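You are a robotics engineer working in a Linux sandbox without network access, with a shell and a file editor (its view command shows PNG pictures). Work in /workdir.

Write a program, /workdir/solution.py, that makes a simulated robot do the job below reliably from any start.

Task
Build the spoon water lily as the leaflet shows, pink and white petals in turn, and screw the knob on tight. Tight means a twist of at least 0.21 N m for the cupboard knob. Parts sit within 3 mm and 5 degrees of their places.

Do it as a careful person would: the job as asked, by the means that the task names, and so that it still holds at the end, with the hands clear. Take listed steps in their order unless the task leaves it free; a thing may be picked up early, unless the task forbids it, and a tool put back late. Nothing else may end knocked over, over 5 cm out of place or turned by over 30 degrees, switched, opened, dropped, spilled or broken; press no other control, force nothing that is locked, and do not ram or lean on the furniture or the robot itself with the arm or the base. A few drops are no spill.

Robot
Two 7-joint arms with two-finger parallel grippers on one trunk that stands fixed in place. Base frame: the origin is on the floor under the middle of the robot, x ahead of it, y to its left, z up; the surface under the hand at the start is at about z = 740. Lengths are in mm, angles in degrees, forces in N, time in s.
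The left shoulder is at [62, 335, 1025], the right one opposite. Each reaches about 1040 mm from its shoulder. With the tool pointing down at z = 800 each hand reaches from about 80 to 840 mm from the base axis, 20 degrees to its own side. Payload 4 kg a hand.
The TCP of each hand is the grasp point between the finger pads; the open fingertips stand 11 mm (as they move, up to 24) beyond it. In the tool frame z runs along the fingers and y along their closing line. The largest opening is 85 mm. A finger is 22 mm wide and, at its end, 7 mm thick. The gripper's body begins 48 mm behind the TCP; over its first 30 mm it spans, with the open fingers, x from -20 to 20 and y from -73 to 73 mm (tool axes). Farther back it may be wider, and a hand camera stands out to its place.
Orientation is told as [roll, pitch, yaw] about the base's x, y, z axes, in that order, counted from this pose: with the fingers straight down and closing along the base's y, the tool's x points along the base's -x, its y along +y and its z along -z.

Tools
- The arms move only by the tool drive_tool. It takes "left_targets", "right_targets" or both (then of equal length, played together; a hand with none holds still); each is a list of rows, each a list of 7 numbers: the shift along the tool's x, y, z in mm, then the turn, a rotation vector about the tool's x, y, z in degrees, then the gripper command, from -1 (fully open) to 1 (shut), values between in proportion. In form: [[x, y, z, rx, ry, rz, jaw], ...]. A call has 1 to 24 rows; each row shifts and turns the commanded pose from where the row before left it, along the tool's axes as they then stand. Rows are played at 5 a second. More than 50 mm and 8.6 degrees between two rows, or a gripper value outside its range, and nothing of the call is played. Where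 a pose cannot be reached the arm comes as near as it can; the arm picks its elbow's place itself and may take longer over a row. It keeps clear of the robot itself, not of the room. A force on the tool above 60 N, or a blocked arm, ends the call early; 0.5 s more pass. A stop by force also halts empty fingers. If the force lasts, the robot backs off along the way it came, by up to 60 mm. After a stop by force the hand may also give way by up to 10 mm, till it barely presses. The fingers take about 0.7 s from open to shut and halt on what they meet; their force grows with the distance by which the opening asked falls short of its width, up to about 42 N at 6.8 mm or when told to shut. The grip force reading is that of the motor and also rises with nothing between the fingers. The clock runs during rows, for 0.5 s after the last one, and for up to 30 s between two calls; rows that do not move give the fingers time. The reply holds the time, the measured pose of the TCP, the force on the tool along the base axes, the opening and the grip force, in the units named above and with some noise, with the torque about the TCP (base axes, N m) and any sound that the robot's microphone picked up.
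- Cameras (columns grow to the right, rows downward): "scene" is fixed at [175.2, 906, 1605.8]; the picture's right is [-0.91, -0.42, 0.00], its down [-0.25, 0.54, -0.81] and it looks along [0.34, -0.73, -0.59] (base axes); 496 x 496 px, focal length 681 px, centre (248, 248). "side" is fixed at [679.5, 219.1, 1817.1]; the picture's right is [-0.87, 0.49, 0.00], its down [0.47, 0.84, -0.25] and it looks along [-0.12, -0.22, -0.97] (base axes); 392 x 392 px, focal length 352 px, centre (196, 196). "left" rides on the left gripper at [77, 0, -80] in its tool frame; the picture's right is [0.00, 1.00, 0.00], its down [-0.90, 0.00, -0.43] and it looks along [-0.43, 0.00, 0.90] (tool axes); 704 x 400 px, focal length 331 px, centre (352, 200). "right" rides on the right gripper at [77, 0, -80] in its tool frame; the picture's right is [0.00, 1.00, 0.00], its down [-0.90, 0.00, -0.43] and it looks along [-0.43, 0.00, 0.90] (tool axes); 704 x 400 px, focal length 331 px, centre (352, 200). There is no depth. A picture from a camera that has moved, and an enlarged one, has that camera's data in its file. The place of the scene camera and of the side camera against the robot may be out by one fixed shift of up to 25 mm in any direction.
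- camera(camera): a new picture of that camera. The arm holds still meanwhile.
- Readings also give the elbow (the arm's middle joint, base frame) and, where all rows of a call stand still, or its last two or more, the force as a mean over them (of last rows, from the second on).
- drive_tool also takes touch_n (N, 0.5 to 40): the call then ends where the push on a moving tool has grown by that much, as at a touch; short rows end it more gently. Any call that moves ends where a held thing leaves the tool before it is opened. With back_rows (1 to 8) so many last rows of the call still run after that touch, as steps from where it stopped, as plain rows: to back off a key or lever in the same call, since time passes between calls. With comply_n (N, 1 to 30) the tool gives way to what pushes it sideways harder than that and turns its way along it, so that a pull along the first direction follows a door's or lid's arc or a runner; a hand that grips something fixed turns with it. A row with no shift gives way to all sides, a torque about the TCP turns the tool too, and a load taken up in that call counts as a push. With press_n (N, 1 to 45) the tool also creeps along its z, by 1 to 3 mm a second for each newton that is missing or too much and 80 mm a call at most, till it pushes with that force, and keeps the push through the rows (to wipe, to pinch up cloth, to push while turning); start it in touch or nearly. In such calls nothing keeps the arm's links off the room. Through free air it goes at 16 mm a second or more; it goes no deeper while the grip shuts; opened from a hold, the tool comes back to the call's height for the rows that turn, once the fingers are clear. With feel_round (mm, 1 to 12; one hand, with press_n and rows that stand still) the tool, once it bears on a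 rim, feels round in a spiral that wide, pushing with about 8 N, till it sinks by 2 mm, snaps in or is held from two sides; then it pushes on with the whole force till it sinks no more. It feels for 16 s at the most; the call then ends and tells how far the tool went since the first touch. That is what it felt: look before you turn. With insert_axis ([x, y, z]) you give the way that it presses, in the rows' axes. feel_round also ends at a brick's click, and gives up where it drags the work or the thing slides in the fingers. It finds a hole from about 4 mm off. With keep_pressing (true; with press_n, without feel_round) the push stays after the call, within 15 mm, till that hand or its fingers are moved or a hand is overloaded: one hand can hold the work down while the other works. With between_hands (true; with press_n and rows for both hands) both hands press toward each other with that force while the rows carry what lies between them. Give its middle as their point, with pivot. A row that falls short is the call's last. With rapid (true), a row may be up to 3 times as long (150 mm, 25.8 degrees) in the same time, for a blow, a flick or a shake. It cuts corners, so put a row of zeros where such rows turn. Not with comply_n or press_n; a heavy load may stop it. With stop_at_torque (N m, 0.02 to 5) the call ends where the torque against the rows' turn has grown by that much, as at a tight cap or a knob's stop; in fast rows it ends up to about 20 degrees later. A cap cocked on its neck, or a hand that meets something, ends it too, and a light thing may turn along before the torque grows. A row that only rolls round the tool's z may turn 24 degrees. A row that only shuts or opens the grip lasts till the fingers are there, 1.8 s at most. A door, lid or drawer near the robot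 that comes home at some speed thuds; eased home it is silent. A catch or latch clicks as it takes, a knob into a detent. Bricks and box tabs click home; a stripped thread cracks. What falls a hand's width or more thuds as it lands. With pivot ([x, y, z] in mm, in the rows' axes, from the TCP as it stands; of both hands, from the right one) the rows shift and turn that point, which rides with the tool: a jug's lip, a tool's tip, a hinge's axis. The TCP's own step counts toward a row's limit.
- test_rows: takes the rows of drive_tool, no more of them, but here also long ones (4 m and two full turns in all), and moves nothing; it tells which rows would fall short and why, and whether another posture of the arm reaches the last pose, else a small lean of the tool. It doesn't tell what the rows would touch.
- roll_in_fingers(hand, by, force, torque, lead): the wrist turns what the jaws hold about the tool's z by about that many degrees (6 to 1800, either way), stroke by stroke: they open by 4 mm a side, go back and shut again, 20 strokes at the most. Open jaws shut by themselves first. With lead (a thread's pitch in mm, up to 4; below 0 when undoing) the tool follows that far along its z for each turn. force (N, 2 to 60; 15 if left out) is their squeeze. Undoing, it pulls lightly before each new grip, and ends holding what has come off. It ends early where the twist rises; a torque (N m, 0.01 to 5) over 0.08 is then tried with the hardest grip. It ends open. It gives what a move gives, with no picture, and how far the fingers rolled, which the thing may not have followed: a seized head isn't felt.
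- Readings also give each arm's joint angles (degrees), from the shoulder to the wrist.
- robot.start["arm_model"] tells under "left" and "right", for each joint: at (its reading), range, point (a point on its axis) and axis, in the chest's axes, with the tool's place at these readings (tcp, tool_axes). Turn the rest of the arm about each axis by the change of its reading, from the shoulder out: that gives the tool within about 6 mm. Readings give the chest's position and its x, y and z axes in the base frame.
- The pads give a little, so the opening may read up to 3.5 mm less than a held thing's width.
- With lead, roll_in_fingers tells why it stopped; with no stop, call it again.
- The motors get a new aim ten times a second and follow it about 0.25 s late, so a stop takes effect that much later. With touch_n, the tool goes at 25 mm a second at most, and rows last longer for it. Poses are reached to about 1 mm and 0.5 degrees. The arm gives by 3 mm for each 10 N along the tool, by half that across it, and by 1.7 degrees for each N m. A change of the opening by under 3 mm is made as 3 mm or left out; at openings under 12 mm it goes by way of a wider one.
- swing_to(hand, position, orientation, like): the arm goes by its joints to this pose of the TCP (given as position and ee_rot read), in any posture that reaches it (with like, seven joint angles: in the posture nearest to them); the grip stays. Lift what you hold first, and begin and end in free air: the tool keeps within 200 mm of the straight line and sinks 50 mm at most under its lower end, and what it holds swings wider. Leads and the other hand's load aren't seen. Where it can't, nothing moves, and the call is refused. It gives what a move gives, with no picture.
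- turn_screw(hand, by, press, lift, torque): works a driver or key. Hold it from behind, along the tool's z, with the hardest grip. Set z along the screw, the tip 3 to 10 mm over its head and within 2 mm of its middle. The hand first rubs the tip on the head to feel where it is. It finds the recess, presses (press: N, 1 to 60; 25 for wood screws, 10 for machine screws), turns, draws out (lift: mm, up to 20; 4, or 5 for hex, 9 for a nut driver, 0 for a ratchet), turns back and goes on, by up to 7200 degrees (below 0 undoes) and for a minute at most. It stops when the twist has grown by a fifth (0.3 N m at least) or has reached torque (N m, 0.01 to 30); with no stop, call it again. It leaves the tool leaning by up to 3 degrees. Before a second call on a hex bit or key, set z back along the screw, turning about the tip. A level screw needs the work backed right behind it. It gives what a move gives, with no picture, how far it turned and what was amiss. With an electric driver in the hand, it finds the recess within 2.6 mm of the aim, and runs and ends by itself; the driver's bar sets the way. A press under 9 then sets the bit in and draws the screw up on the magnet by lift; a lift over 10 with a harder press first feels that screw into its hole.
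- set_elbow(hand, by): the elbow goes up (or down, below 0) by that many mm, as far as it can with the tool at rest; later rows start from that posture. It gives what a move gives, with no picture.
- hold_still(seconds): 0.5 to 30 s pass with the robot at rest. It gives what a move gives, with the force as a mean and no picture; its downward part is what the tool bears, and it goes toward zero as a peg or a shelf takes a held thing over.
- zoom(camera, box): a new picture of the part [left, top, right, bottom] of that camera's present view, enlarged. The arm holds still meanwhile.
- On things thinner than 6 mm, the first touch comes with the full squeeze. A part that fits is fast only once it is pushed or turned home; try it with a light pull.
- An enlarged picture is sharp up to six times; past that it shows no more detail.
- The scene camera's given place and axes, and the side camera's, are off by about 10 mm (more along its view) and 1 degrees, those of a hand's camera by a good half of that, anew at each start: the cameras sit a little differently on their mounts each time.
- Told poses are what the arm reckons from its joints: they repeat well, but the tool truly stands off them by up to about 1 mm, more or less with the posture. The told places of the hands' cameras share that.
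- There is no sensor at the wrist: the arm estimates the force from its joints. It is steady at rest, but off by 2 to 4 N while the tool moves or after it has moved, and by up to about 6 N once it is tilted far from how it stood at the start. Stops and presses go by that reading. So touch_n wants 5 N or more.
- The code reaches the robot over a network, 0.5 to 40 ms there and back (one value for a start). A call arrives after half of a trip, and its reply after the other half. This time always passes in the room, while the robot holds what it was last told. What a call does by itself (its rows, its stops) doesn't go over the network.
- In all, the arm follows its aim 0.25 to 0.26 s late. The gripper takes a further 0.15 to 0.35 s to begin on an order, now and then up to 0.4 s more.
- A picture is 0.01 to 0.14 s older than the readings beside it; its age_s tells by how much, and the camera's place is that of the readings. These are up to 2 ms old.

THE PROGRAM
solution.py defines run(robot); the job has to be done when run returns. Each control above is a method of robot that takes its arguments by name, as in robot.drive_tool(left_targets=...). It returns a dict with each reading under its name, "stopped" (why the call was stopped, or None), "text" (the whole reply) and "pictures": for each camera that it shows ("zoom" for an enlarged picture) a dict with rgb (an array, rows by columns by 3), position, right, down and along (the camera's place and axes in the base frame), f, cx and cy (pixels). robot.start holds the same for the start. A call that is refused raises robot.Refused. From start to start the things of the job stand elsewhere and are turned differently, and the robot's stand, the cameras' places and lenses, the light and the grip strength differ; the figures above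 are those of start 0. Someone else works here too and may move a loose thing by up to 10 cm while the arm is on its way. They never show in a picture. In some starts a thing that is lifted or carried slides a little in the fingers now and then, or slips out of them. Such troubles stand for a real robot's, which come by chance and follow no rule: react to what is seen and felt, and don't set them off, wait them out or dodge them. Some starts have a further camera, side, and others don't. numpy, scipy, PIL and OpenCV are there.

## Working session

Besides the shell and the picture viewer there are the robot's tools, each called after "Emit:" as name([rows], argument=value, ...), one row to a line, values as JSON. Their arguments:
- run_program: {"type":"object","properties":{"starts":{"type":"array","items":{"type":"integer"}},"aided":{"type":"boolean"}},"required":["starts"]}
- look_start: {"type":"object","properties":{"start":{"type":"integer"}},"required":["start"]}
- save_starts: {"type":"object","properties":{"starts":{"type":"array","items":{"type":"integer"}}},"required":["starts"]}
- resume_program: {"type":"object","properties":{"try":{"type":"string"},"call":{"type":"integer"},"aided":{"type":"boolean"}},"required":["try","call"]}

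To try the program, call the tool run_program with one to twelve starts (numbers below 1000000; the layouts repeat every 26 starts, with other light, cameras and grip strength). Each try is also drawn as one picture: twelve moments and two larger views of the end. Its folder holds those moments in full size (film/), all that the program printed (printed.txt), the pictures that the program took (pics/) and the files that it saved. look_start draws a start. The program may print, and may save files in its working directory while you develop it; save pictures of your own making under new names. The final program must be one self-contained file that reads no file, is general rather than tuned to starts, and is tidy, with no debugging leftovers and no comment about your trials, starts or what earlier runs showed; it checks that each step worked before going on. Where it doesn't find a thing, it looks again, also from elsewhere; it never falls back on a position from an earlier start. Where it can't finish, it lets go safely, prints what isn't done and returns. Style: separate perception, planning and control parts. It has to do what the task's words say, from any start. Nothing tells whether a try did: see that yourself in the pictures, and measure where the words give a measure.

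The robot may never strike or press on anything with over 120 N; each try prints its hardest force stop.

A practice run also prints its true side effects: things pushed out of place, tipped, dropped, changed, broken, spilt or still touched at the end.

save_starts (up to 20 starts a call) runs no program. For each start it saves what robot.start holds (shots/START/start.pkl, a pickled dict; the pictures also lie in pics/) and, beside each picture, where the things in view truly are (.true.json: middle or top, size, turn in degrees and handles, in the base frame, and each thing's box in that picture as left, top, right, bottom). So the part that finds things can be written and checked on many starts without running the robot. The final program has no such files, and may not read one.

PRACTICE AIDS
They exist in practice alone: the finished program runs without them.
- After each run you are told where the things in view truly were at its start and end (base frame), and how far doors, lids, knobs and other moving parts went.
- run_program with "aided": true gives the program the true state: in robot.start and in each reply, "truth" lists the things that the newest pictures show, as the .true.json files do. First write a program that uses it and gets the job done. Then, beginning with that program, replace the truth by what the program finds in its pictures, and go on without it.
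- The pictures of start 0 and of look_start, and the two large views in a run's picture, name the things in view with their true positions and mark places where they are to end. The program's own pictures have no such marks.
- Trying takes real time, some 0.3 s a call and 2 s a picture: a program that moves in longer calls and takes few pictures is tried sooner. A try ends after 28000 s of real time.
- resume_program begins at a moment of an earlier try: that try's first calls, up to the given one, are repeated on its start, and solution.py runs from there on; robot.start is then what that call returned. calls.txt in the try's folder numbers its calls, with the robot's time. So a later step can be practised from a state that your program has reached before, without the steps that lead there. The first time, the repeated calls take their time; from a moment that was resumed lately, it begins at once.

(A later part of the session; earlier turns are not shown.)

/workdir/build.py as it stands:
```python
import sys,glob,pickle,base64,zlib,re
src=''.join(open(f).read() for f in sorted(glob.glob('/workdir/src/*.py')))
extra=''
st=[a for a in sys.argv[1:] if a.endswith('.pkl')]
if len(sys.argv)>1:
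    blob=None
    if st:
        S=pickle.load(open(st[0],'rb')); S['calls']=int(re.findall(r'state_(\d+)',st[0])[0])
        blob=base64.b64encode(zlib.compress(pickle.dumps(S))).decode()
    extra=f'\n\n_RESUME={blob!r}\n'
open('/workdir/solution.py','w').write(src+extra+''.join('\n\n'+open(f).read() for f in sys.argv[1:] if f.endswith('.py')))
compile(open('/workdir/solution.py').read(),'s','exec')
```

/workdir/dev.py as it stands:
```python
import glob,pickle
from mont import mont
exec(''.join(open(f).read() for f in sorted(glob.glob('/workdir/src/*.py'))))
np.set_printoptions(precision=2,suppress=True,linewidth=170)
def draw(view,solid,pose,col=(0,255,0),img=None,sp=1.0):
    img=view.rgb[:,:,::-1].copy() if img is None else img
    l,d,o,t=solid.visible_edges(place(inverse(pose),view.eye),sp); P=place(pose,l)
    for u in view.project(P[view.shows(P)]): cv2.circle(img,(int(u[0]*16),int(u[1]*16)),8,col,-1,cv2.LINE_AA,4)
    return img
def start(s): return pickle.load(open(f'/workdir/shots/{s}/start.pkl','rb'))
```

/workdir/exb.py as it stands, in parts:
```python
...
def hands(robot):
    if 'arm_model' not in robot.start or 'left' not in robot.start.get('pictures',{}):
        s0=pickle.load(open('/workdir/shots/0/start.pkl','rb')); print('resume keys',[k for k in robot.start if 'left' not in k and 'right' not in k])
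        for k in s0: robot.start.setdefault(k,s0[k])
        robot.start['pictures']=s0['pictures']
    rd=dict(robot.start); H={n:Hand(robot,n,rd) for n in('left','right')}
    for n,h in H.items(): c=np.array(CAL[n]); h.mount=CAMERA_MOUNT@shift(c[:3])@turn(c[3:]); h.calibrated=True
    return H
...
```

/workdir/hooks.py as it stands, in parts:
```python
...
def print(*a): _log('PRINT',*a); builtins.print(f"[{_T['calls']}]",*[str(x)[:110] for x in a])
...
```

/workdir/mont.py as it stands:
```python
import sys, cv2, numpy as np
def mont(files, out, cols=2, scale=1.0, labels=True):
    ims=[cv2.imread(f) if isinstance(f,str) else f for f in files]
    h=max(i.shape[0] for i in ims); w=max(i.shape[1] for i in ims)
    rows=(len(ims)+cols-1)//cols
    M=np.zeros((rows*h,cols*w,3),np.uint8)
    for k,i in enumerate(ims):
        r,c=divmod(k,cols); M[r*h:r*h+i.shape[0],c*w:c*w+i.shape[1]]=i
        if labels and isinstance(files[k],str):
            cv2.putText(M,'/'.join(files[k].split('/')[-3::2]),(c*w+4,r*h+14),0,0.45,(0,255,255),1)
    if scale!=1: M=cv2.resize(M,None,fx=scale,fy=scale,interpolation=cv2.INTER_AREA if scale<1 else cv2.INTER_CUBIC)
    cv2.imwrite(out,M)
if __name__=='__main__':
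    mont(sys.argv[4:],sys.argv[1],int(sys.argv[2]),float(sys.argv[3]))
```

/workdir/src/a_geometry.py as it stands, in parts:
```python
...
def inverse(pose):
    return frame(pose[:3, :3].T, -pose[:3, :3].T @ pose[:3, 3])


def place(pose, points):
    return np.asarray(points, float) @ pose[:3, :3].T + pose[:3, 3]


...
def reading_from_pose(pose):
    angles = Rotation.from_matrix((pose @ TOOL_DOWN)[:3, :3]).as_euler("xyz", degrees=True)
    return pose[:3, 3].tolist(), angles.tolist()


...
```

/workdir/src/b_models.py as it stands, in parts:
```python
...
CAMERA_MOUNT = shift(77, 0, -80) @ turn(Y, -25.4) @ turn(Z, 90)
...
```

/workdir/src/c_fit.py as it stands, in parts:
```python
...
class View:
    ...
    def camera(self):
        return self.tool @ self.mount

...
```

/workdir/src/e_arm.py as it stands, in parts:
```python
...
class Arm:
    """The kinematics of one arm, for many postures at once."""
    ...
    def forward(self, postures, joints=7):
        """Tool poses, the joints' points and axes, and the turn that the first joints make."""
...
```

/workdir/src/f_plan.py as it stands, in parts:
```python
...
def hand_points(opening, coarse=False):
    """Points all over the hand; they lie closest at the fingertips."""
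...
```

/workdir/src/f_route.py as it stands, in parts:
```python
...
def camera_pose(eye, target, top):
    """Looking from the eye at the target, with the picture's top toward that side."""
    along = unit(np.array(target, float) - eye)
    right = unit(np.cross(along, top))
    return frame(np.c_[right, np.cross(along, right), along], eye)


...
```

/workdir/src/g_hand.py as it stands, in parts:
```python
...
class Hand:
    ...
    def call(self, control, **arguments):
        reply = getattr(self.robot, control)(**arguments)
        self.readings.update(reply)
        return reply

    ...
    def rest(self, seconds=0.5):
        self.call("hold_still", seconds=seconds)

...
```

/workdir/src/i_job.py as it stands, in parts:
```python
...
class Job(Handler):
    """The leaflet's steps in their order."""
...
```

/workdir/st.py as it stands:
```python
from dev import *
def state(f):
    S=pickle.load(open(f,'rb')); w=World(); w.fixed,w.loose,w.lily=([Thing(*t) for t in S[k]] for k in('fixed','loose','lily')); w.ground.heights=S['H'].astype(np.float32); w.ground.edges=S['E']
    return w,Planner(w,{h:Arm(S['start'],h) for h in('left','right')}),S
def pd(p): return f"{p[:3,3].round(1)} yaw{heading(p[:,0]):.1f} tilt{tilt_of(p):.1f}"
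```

View /workdir/v/m.png

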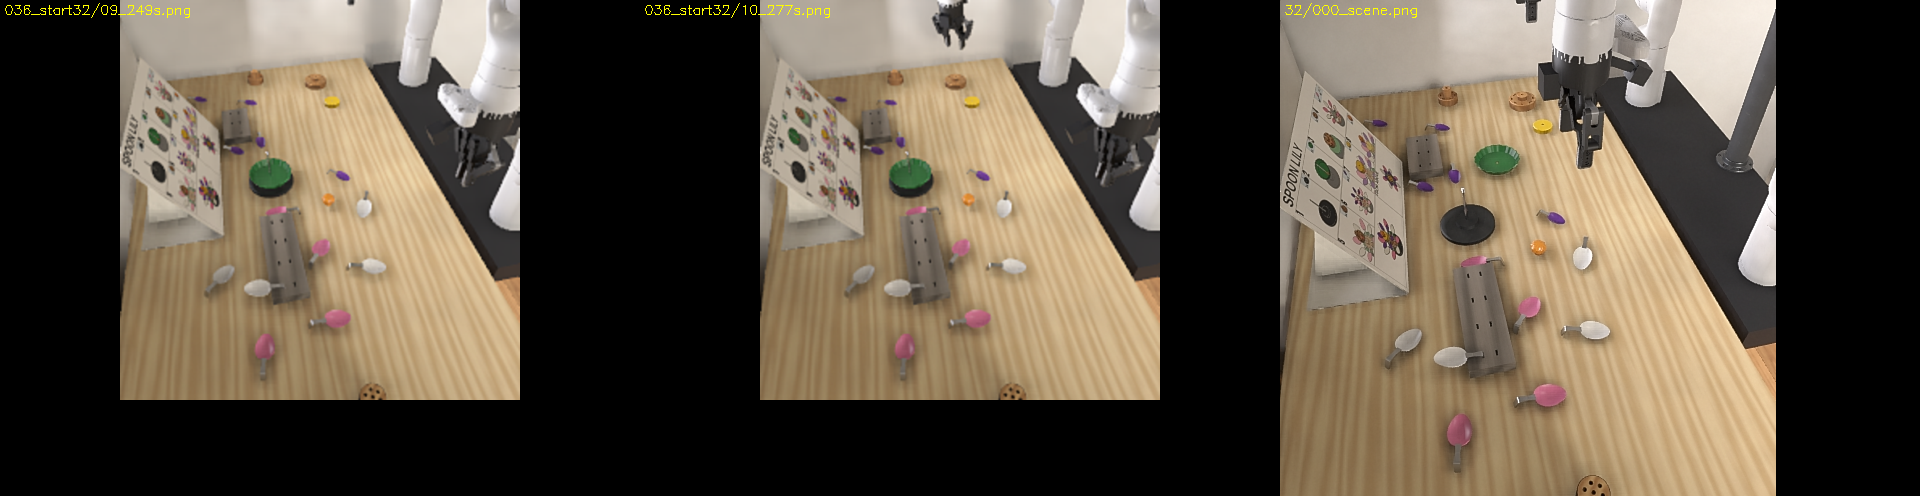

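```bash
cd /workdir && python mont.py v/m.png 3 1.5 shots/32/pics/000_side.png shots/6/pics/000_side.png shots/6/pics/000_scene.png; python - <<'E'
from st import *
w,p,S=state('runs/036_start32/state_0145.pkl'); print(w.ground.edges)
E
sed -n '/^class Ground/,$p' src/d_find.py; sed -n 1,110p src/f_plan.py
```

```text
[[  -1.     -0.01  211.08]
 [   1.     -0.   -982.5 ]
 [   0.      1.   -847.5 ]
 [  -0.02   -1.   -522.42]
 [  -1.      0.    202.5 ]
 [  -0.45    0.89 -564.61]
 [  -0.14    0.99 -702.16]
 [  -0.14    0.99 -699.12]
 [   0.03   -1.   -559.94]
 [  -0.     -1.   -537.5 ]]
class Ground:
    """The bare table, and how high walls and unknown things may stand on it."""

    TALLEST, WALL = 200, 1000
    SURELY_FREE = (790, 510)    # till it is measured, the hands keep to this space before the robot

    def __init__(self):
        self.grid = Grid(*ROOM, 5.0)
        inside = (np.abs(self.grid.points(0)[..., :2]) < self.SURELY_FREE).all(2)
        self.heights, self.edges = np.where(inside, 0, self.WALL).astype(np.float32), None

    def measure(self, views, things):
        points = self.grid.points(TABLE)
        bare = largest_patch(opened(self.seen_bare(views, points), 3))
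        self.edges = ConvexHull(points[bare][:, :2]).equations
        beyond = self.beyond_edges(points)
        doubtful = ~bare & (beyond.max(2) < -15)
        doubtful[doubtful] = np.any([view.shows(points[doubtful], as_obstacles(things), 8.0) for view in views], axis=0)
        unknown = opened(doubtful, 3)
        self.heights[:] = 0
        for height in range(10, self.TALLEST + 1, 10):
            self.heights[unknown] = height
            unknown &= ~self.seen_bare(views, points + height * Z)
        self.heights[(beyond[..., self.edges[:, 2] < -450] > 0).any(2)] = self.WALL

    def explain(self, thing):
        """What stood unknown at the place of a newly found thing was that thing."""
        near = np.linalg.norm((self.grid.points(0) - thing.middle)[..., :2], axis=2) < thing.solid.radius + 25
        self.heights[near & (self.heights < self.WALL)] = 0

    def unknown_places(self):
        """The middles of the unknown things, the nearest to the robot first."""
        middles = cv2.connectedComponentsWithStats(((0 < self.heights) & (self.heights < self.WALL)).astype(np.uint8))[3]
        points = [np.r_[self.grid.low + (middle[::-1] + 0.5) * self.grid.cell, TABLE] for middle in middles[1:]]
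        return sorted(points, key=np.linalg.norm)

    def beyond_edges(self, points):
        return points[..., :2] @ self.edges[:, :2].T + self.edges[:, 2]

    def inset(self, points):
        """How far points are from the table's nearest edge."""
        return -self.beyond_edges(points).max(-1)

    @staticmethod
    def seen_bare(views, points):
        """Whether in some view the line of sight through each point ends on the table."""
        bare = np.zeros(points.shape[:2], bool)
        for view in views:
            light, red, yellow = (view.tones(points) - view.table_tones).transpose(2, 0, 1)
            wooden = (np.abs(red) < 0.1) & (-0.12 < yellow) & (yellow < 0.22) & (light > -1.2)
            bare |= view.overlooks(points) & wooden
        return bare


# ======================================================================================
# Planning: room for the hand
# ======================================================================================

def surface_points(piece, spacing):
    points = [piece.points]
    for a, b, c in piece.points[ConvexHull(piece.points).simplices]:
        count = int(np.linalg.norm([a - b, b - c, c - a], axis=1).max() / spacing) + 1
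        u, v = np.nonzero(np.add.outer(range(count + 1), range(count + 1)) <= count)
        points.append(a + np.outer(u / count, b - a) + np.outer(v / count, c - a))
    points = np.vstack(points)
    return points[np.unique((points / spacing).round(), axis=0, return_index=True)[1]]


@functools.cache
def hand_points(opening, coarse=False):
    """Points all over the hand; they lie closest at the fingertips."""
    points = []
    for piece in fingers_solid(opening).pieces + HAND_BODY.pieces:
        spacing = 20.0 if coarse else np.interp(piece.middle[2], [-200, -40, 0], [10, 6, 2.5])
        points += [piece.points, surface_points(piece, spacing)]
    return np.vstack(points).astype(np.float32)


def forearm_points(joints):
    """Points under the forearm, for each set of joint places."""
    axis = np.linspace(joints[:, 3], joints[:, 5], 4, axis=1)
    return (axis[:, :, None] + corners([-30, 30], [-30, 30], [-40])).reshape(len(joints), -1, 3)


MAP = Grid(*ROOM, 1.0)


@functools.lru_cache(maxsize=200)
def relief(kind, pose):
    """The height of a thing over the cells that it covers: a window of the map for each piece."""
    pose, windows = np.reshape(pose, (4, 4)), []
    for piece in SHAPES[kind].pieces:
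        points = place(pose, piece.points)
        first, last = MAP.cells(points.min(0)), MAP.cells(points.max(0)) + 1
        cells = Grid(MAP.low + first, MAP.low + last, 1.0).points(0.0)
        planes = piece.planes @ inverse(pose)
        upward = np.where(np.abs(planes[:, 2]) < 1e-6, 1e-6, planes[:, 2])
        levels = -(cells @ planes[:, :3].T + planes[:, 3]) / upward
        top, bottom = levels[..., upward > 0].min(2), levels[..., upward < 0].max(2)
        windows.append((tuple(map(slice, first, last)), np.where(top > bottom, top - TABLE, 0)))
    return windows


class Heights:
    """How high things stand over each cell of the table. A hand that is clear of these heights
    can go straight up."""

    NONE, TIGHT, FAIR, ROOMY, WIDE = (0, -0.5), (1, 0.8), (3, 2.0), (7, 4.0), (30, 20.0)  # margins: aside, above
    CROWDING = ((ROOMY, 0.0), (FAIR, 0.4), (TIGHT, 1.2), (NONE, 8.0))

    def __init__(self, ground, things):
        self.top = cv2.resize(ground.heights, MAP.shape[::-1], interpolation=cv2.INTER_NEAREST)
        for thing in things:
            for window, heights in relief(thing.kind, tuple(thing.pose.flat)):
                np.maximum(self.top[window], heights, out=self.top[window])
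        self.grown = {}

    def with_margin(self, margin):
        if margin not in self.grown:
            sideways, upward = margin
            shape = cv2.MORPH_ELLIPSE if 1 < sideways < 5 else cv2.MORPH_RECT
            top = cv2.dilate(self.top, cv2.getStructuringElement(shape, (2 * sideways + 1,) * 2))
            self.grown[margin] = TABLE + np.where(top > 0, top + upward, 1.0)
        return self.grown[margin]

    def room(self):
        """How far each cell is from anything that stands on the table."""
        return cv2.distanceTransform((self.top == 0).astype(np.uint8), cv2.DIST_L2, 5)

    def clears(self, points, margin):
        """Whether all points along the last but one axis are free."""
        cells = MAP.cells(points)
        return (points[..., 2] > self.with_margin(margin)[cells[..., 0], cells[..., 1]]).all(-1)

    def crowding(self, tools, points):
        """For each tool pose: 0 with room to spare, more with less room, and inf with none."""
        costs = []
        for tool in np.asarray(tools, np.float32):
            placed = points @ tool[:3, :3].T + tool[:3, 3]
            costs.append(next((cost for margin, cost in self.CROWDING if self.clears(placed, margin)), np.inf))
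        return np.array(costs, float)


# ======================================================================================
# Planning: ways to hold the parts, and their seats
# ======================================================================================

@dataclass(eq=False)
class Grasp:
    tool: np.ndarray            # in the thing's frame
    width: float
    opening: float              # on the way in
    cost: float
    firm: bool = True           # good for building the part in
    axial: bool = False         # the fingers slide on along their own length, not from above

    def backed(self, tool, distance):
        return tool @ shift(0, 0, -distance) if self.axial else raised(tool, distance)


def pinch(point, width, pitch, past, roll=0.0):
```

View /workdir/v/m.png

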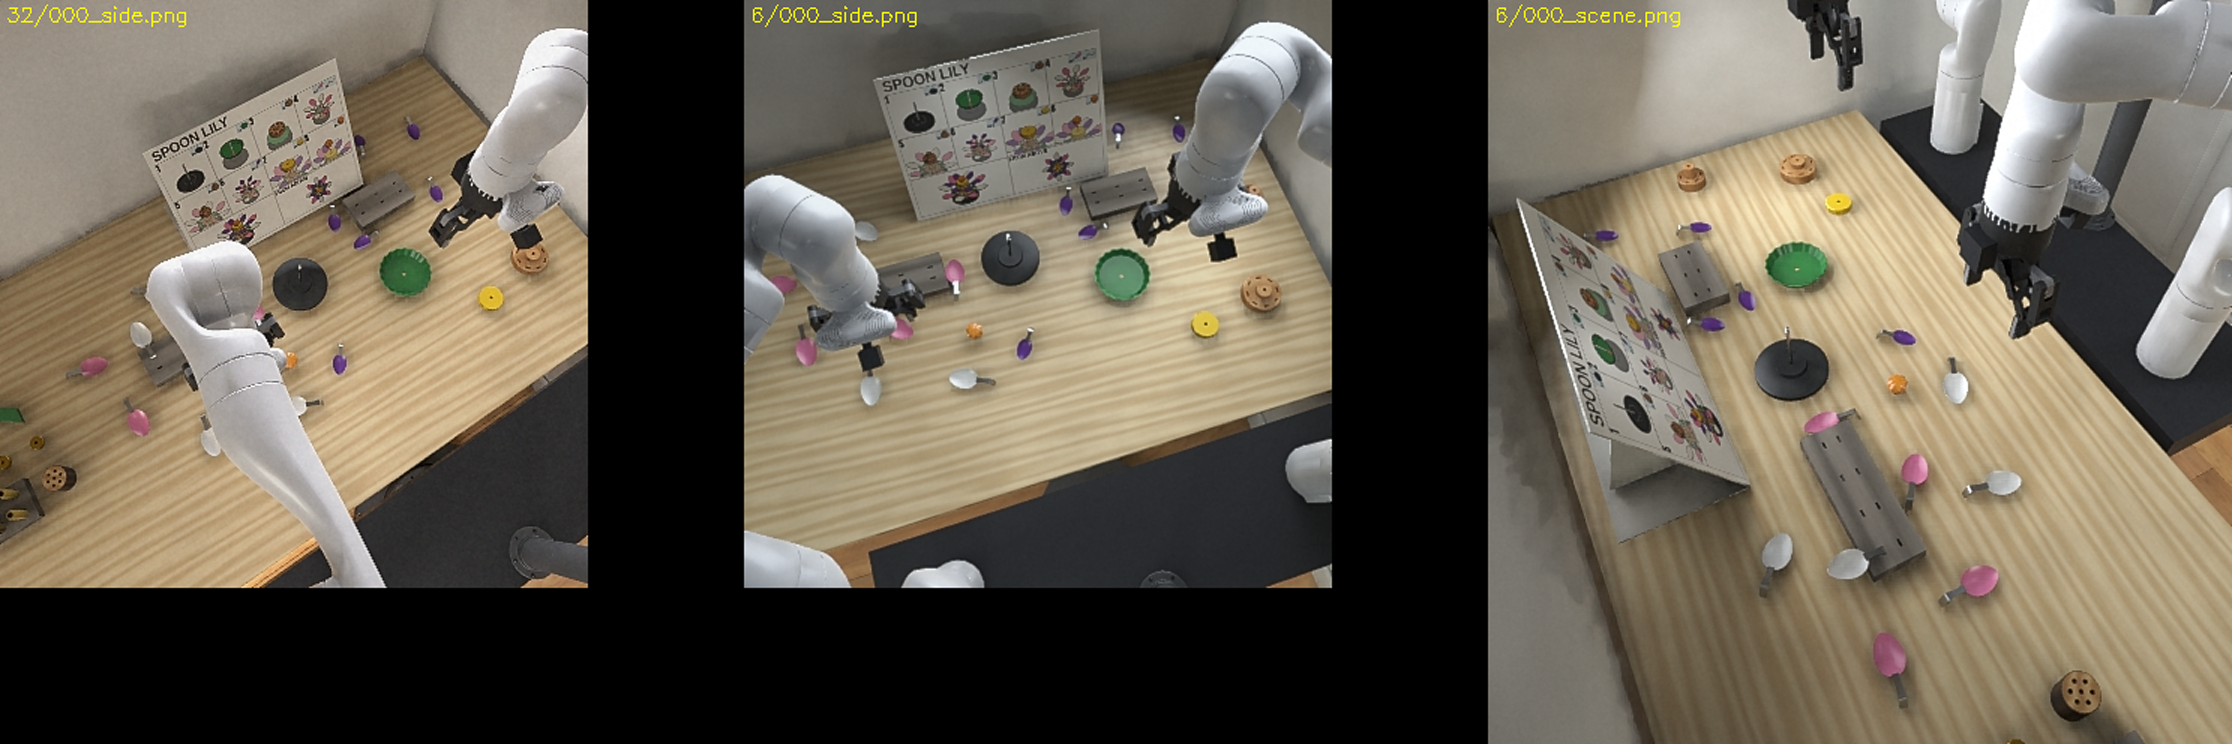

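```bash
cd /workdir && cat > ex15.py <<'E'
def run(robot):
    job=Job(robot); h=job.hands['left']
    for k,(eye,tg) in enumerate([([480,150,1250],[250,-500,1400]),([480,150,1250],[700,-500,1500]),([400,150,1250],[1000,100,1500])]):
        for top in (Z,-Z,X,-X,Y):
            try: tool=camera_pose(np.array(eye,float),np.array(tg,float),top)@inverse(CAMERA_MOUNT)
            except Exception: continue
            p,o=reading_from_pose(tool)
            try: h.call('swing_to',hand='left',position=p,orientation=o)
            except robot.Refused as e: print(e); continue
            h.rest(); cv2.imwrite(f'up{k}.png',robot.camera(camera='left')['pictures']['left']['rgb'][:,:,::-1]); break
E
python build.py ex15.py; python - <<'E'
from st import *
w,p,S=state('runs/036_start32/state_0145.pkl'); a=Arm(S['start'],'right')
T,P,A,_=a.forward(np.array([[-15.0, 23.2, 2.9, 122.1, -18.2, 36.3, 114.7]])); np.set_printoptions(precision=1,suppress=True); print(T[0],P[0],A[0]*10)
print(place(T[0],hand_points(42,True)).min(0))
E
```

```text
[[   0.1    1.     0.   405. ]
 [   1.    -0.1    0.2 -381.7]
 [   0.2    0.    -1.   847.6]
 [   0.     0.     0.     1. ]] [[  60.1 -329.8  896.2]
 [  58.8 -335.  1024.6]
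 [ 137.1 -362.5 1218. ]
 [ 219.2 -377.9 1411.2]
 [ 333.2 -411.1 1239.8]
 [ 390.2 -430.9 1152.8]
 [ 398.3 -404.2  987.7]] [[ 0.   0.  10. ]
 [ 2.6  9.7  0. ]
 [-3.8  1.  -9.2]
 [ 3.   9.5 -0.2]
 [-5.4  1.9  8.2]
 [ 5.3  8.3  1.6]
 [-0.5 -1.6  9.9]]
[ 328.  -494.6  823. ]
```

Emit:
run_program(starts=[32])

```text
start 32: the program ran to its end; ended at 23 s after 12 calls; force stops 0; side effects: none; picture: runs/037_start32/film.png
truly, at the start (base frame, mm): lily stand middle [622.0, 75.0, 795.0], turned -106.0 degrees; tart tin middle [520.0, -130.0, 748.0], turned 127.0 degrees; large hub middle [401.0, -381.0, 756.0], turned 82.0 degrees; soup spoon middle [400.0, 213.0, 743.0], turned 65.0 degrees; soup spoon middle [549.0, 337.0, 743.0], turned -129.0 degrees; soup spoon middle [777.0, 358.0, 743.0], turned -133.0 degrees; soup spoon middle [563.0, 505.0, 743.0], turned -179.0 degrees; soup spoon middle [682.0, 415.0, 767.0], turned 0.0 degrees; soup spoon middle [609.0, 195.0, 744.0], turned -6.0 degrees; soup spoon middle [453.0, 398.0, 743.0], turned 169.0 degrees; soup spoon middle [701.0, 546.0, 743.0], turned -101.0 degrees; small hub middle [606.0, -447.0, 761.0], turned -10.0 degrees; teaspoon middle [440.0, 95.0, 742.0], turned 144.0 degrees; teaspoon middle [715.0, -76.0, 742.0], turned 154.0 degrees; teaspoon middle [839.0, -236.0, 742.0], turned -22.0 degrees; teaspoon middle [631.0, -108.0, 742.0], turned 87.0 degrees
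truly, at the end (base frame, mm): lily stand middle [622.0, 75.0, 795.0], turned -106.0 degrees; tart tin middle [520.0, -130.0, 748.0], turned 127.0 degrees; large hub middle [401.0, -381.0, 756.0], turned 82.0 degrees; soup spoon middle [400.0, 213.0, 743.0], turned 65.0 degrees; soup spoon middle [549.0, 337.0, 743.0], turned -129.0 degrees; soup spoon middle [777.0, 358.0, 743.0], turned -133.0 degrees; soup spoon middle [563.0, 505.0, 743.0], turned -179.0 degrees; soup spoon middle [682.0, 415.0, 767.0], turned 0.0 degrees; soup spoon middle [609.0, 195.0, 744.0], turned -6.0 degrees; soup spoon middle [453.0, 398.0, 743.0], turned 169.0 degrees; soup spoon middle [701.0, 546.0, 743.0], turned -101.0 degrees; small hub middle [606.0, -447.0, 761.0], turned -10.0 degrees; teaspoon middle [440.0, 95.0, 742.0], turned 144.0 degrees; teaspoon middle [715.0, -76.0, 742.0], turned 154.0 degrees; teaspoon middle [839.0, -236.0, 742.0], turned -22.0 degrees; teaspoon middle [631.0, -108.0, 742.0], turned 87.0 degrees
it found no way there; nothing moved
it found no way there; nothing moved
it found no way there; nothing moved
```

```bash
cd /workdir && python mont.py v/m.png 3 1 runs/037_start32/up*.png
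```

```text
(no output)
```

View /workdir/v/m.png

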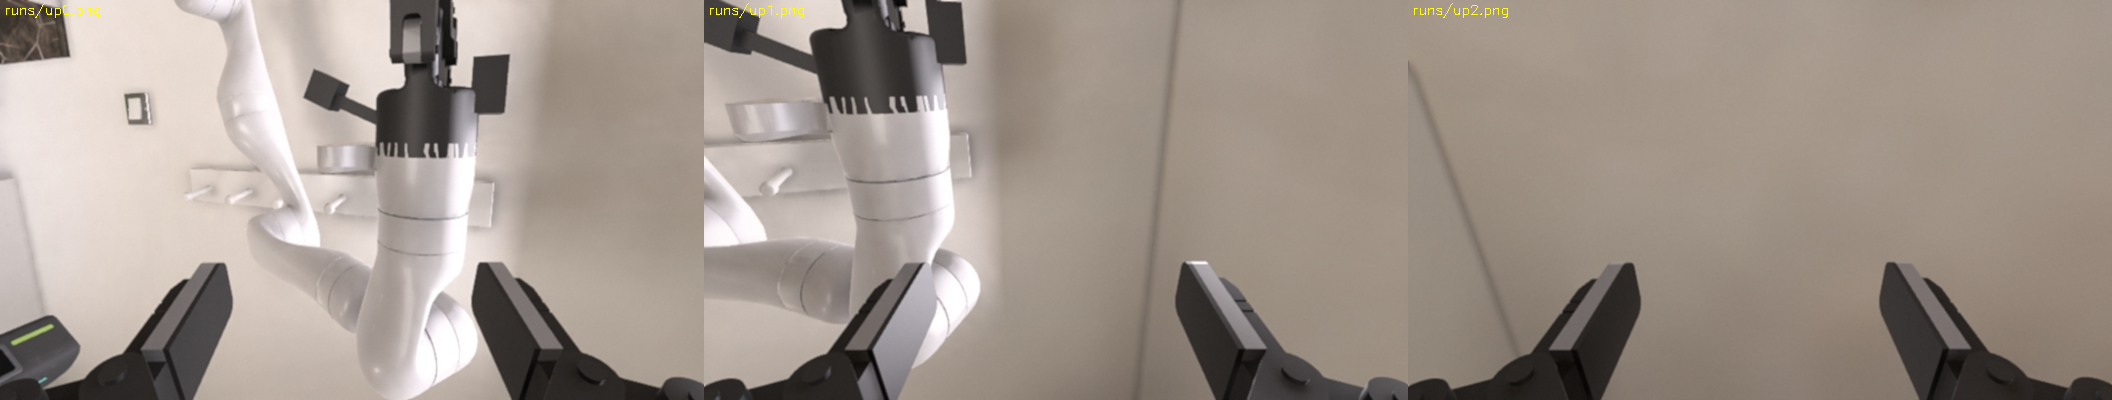

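```bash
cd /workdir && python mont.py v/m.png 6 0.85 $(for s in 7 14 18 23 29 31 34 35 38 39 40 42 17 19 20 10; do echo shots/$s/pics/000_side.png; done) $(for s in 5 11 24 31 4 42 0 21; do echo shots/$s/pics/000_scene.png; done)
```

```text
(no output)
```

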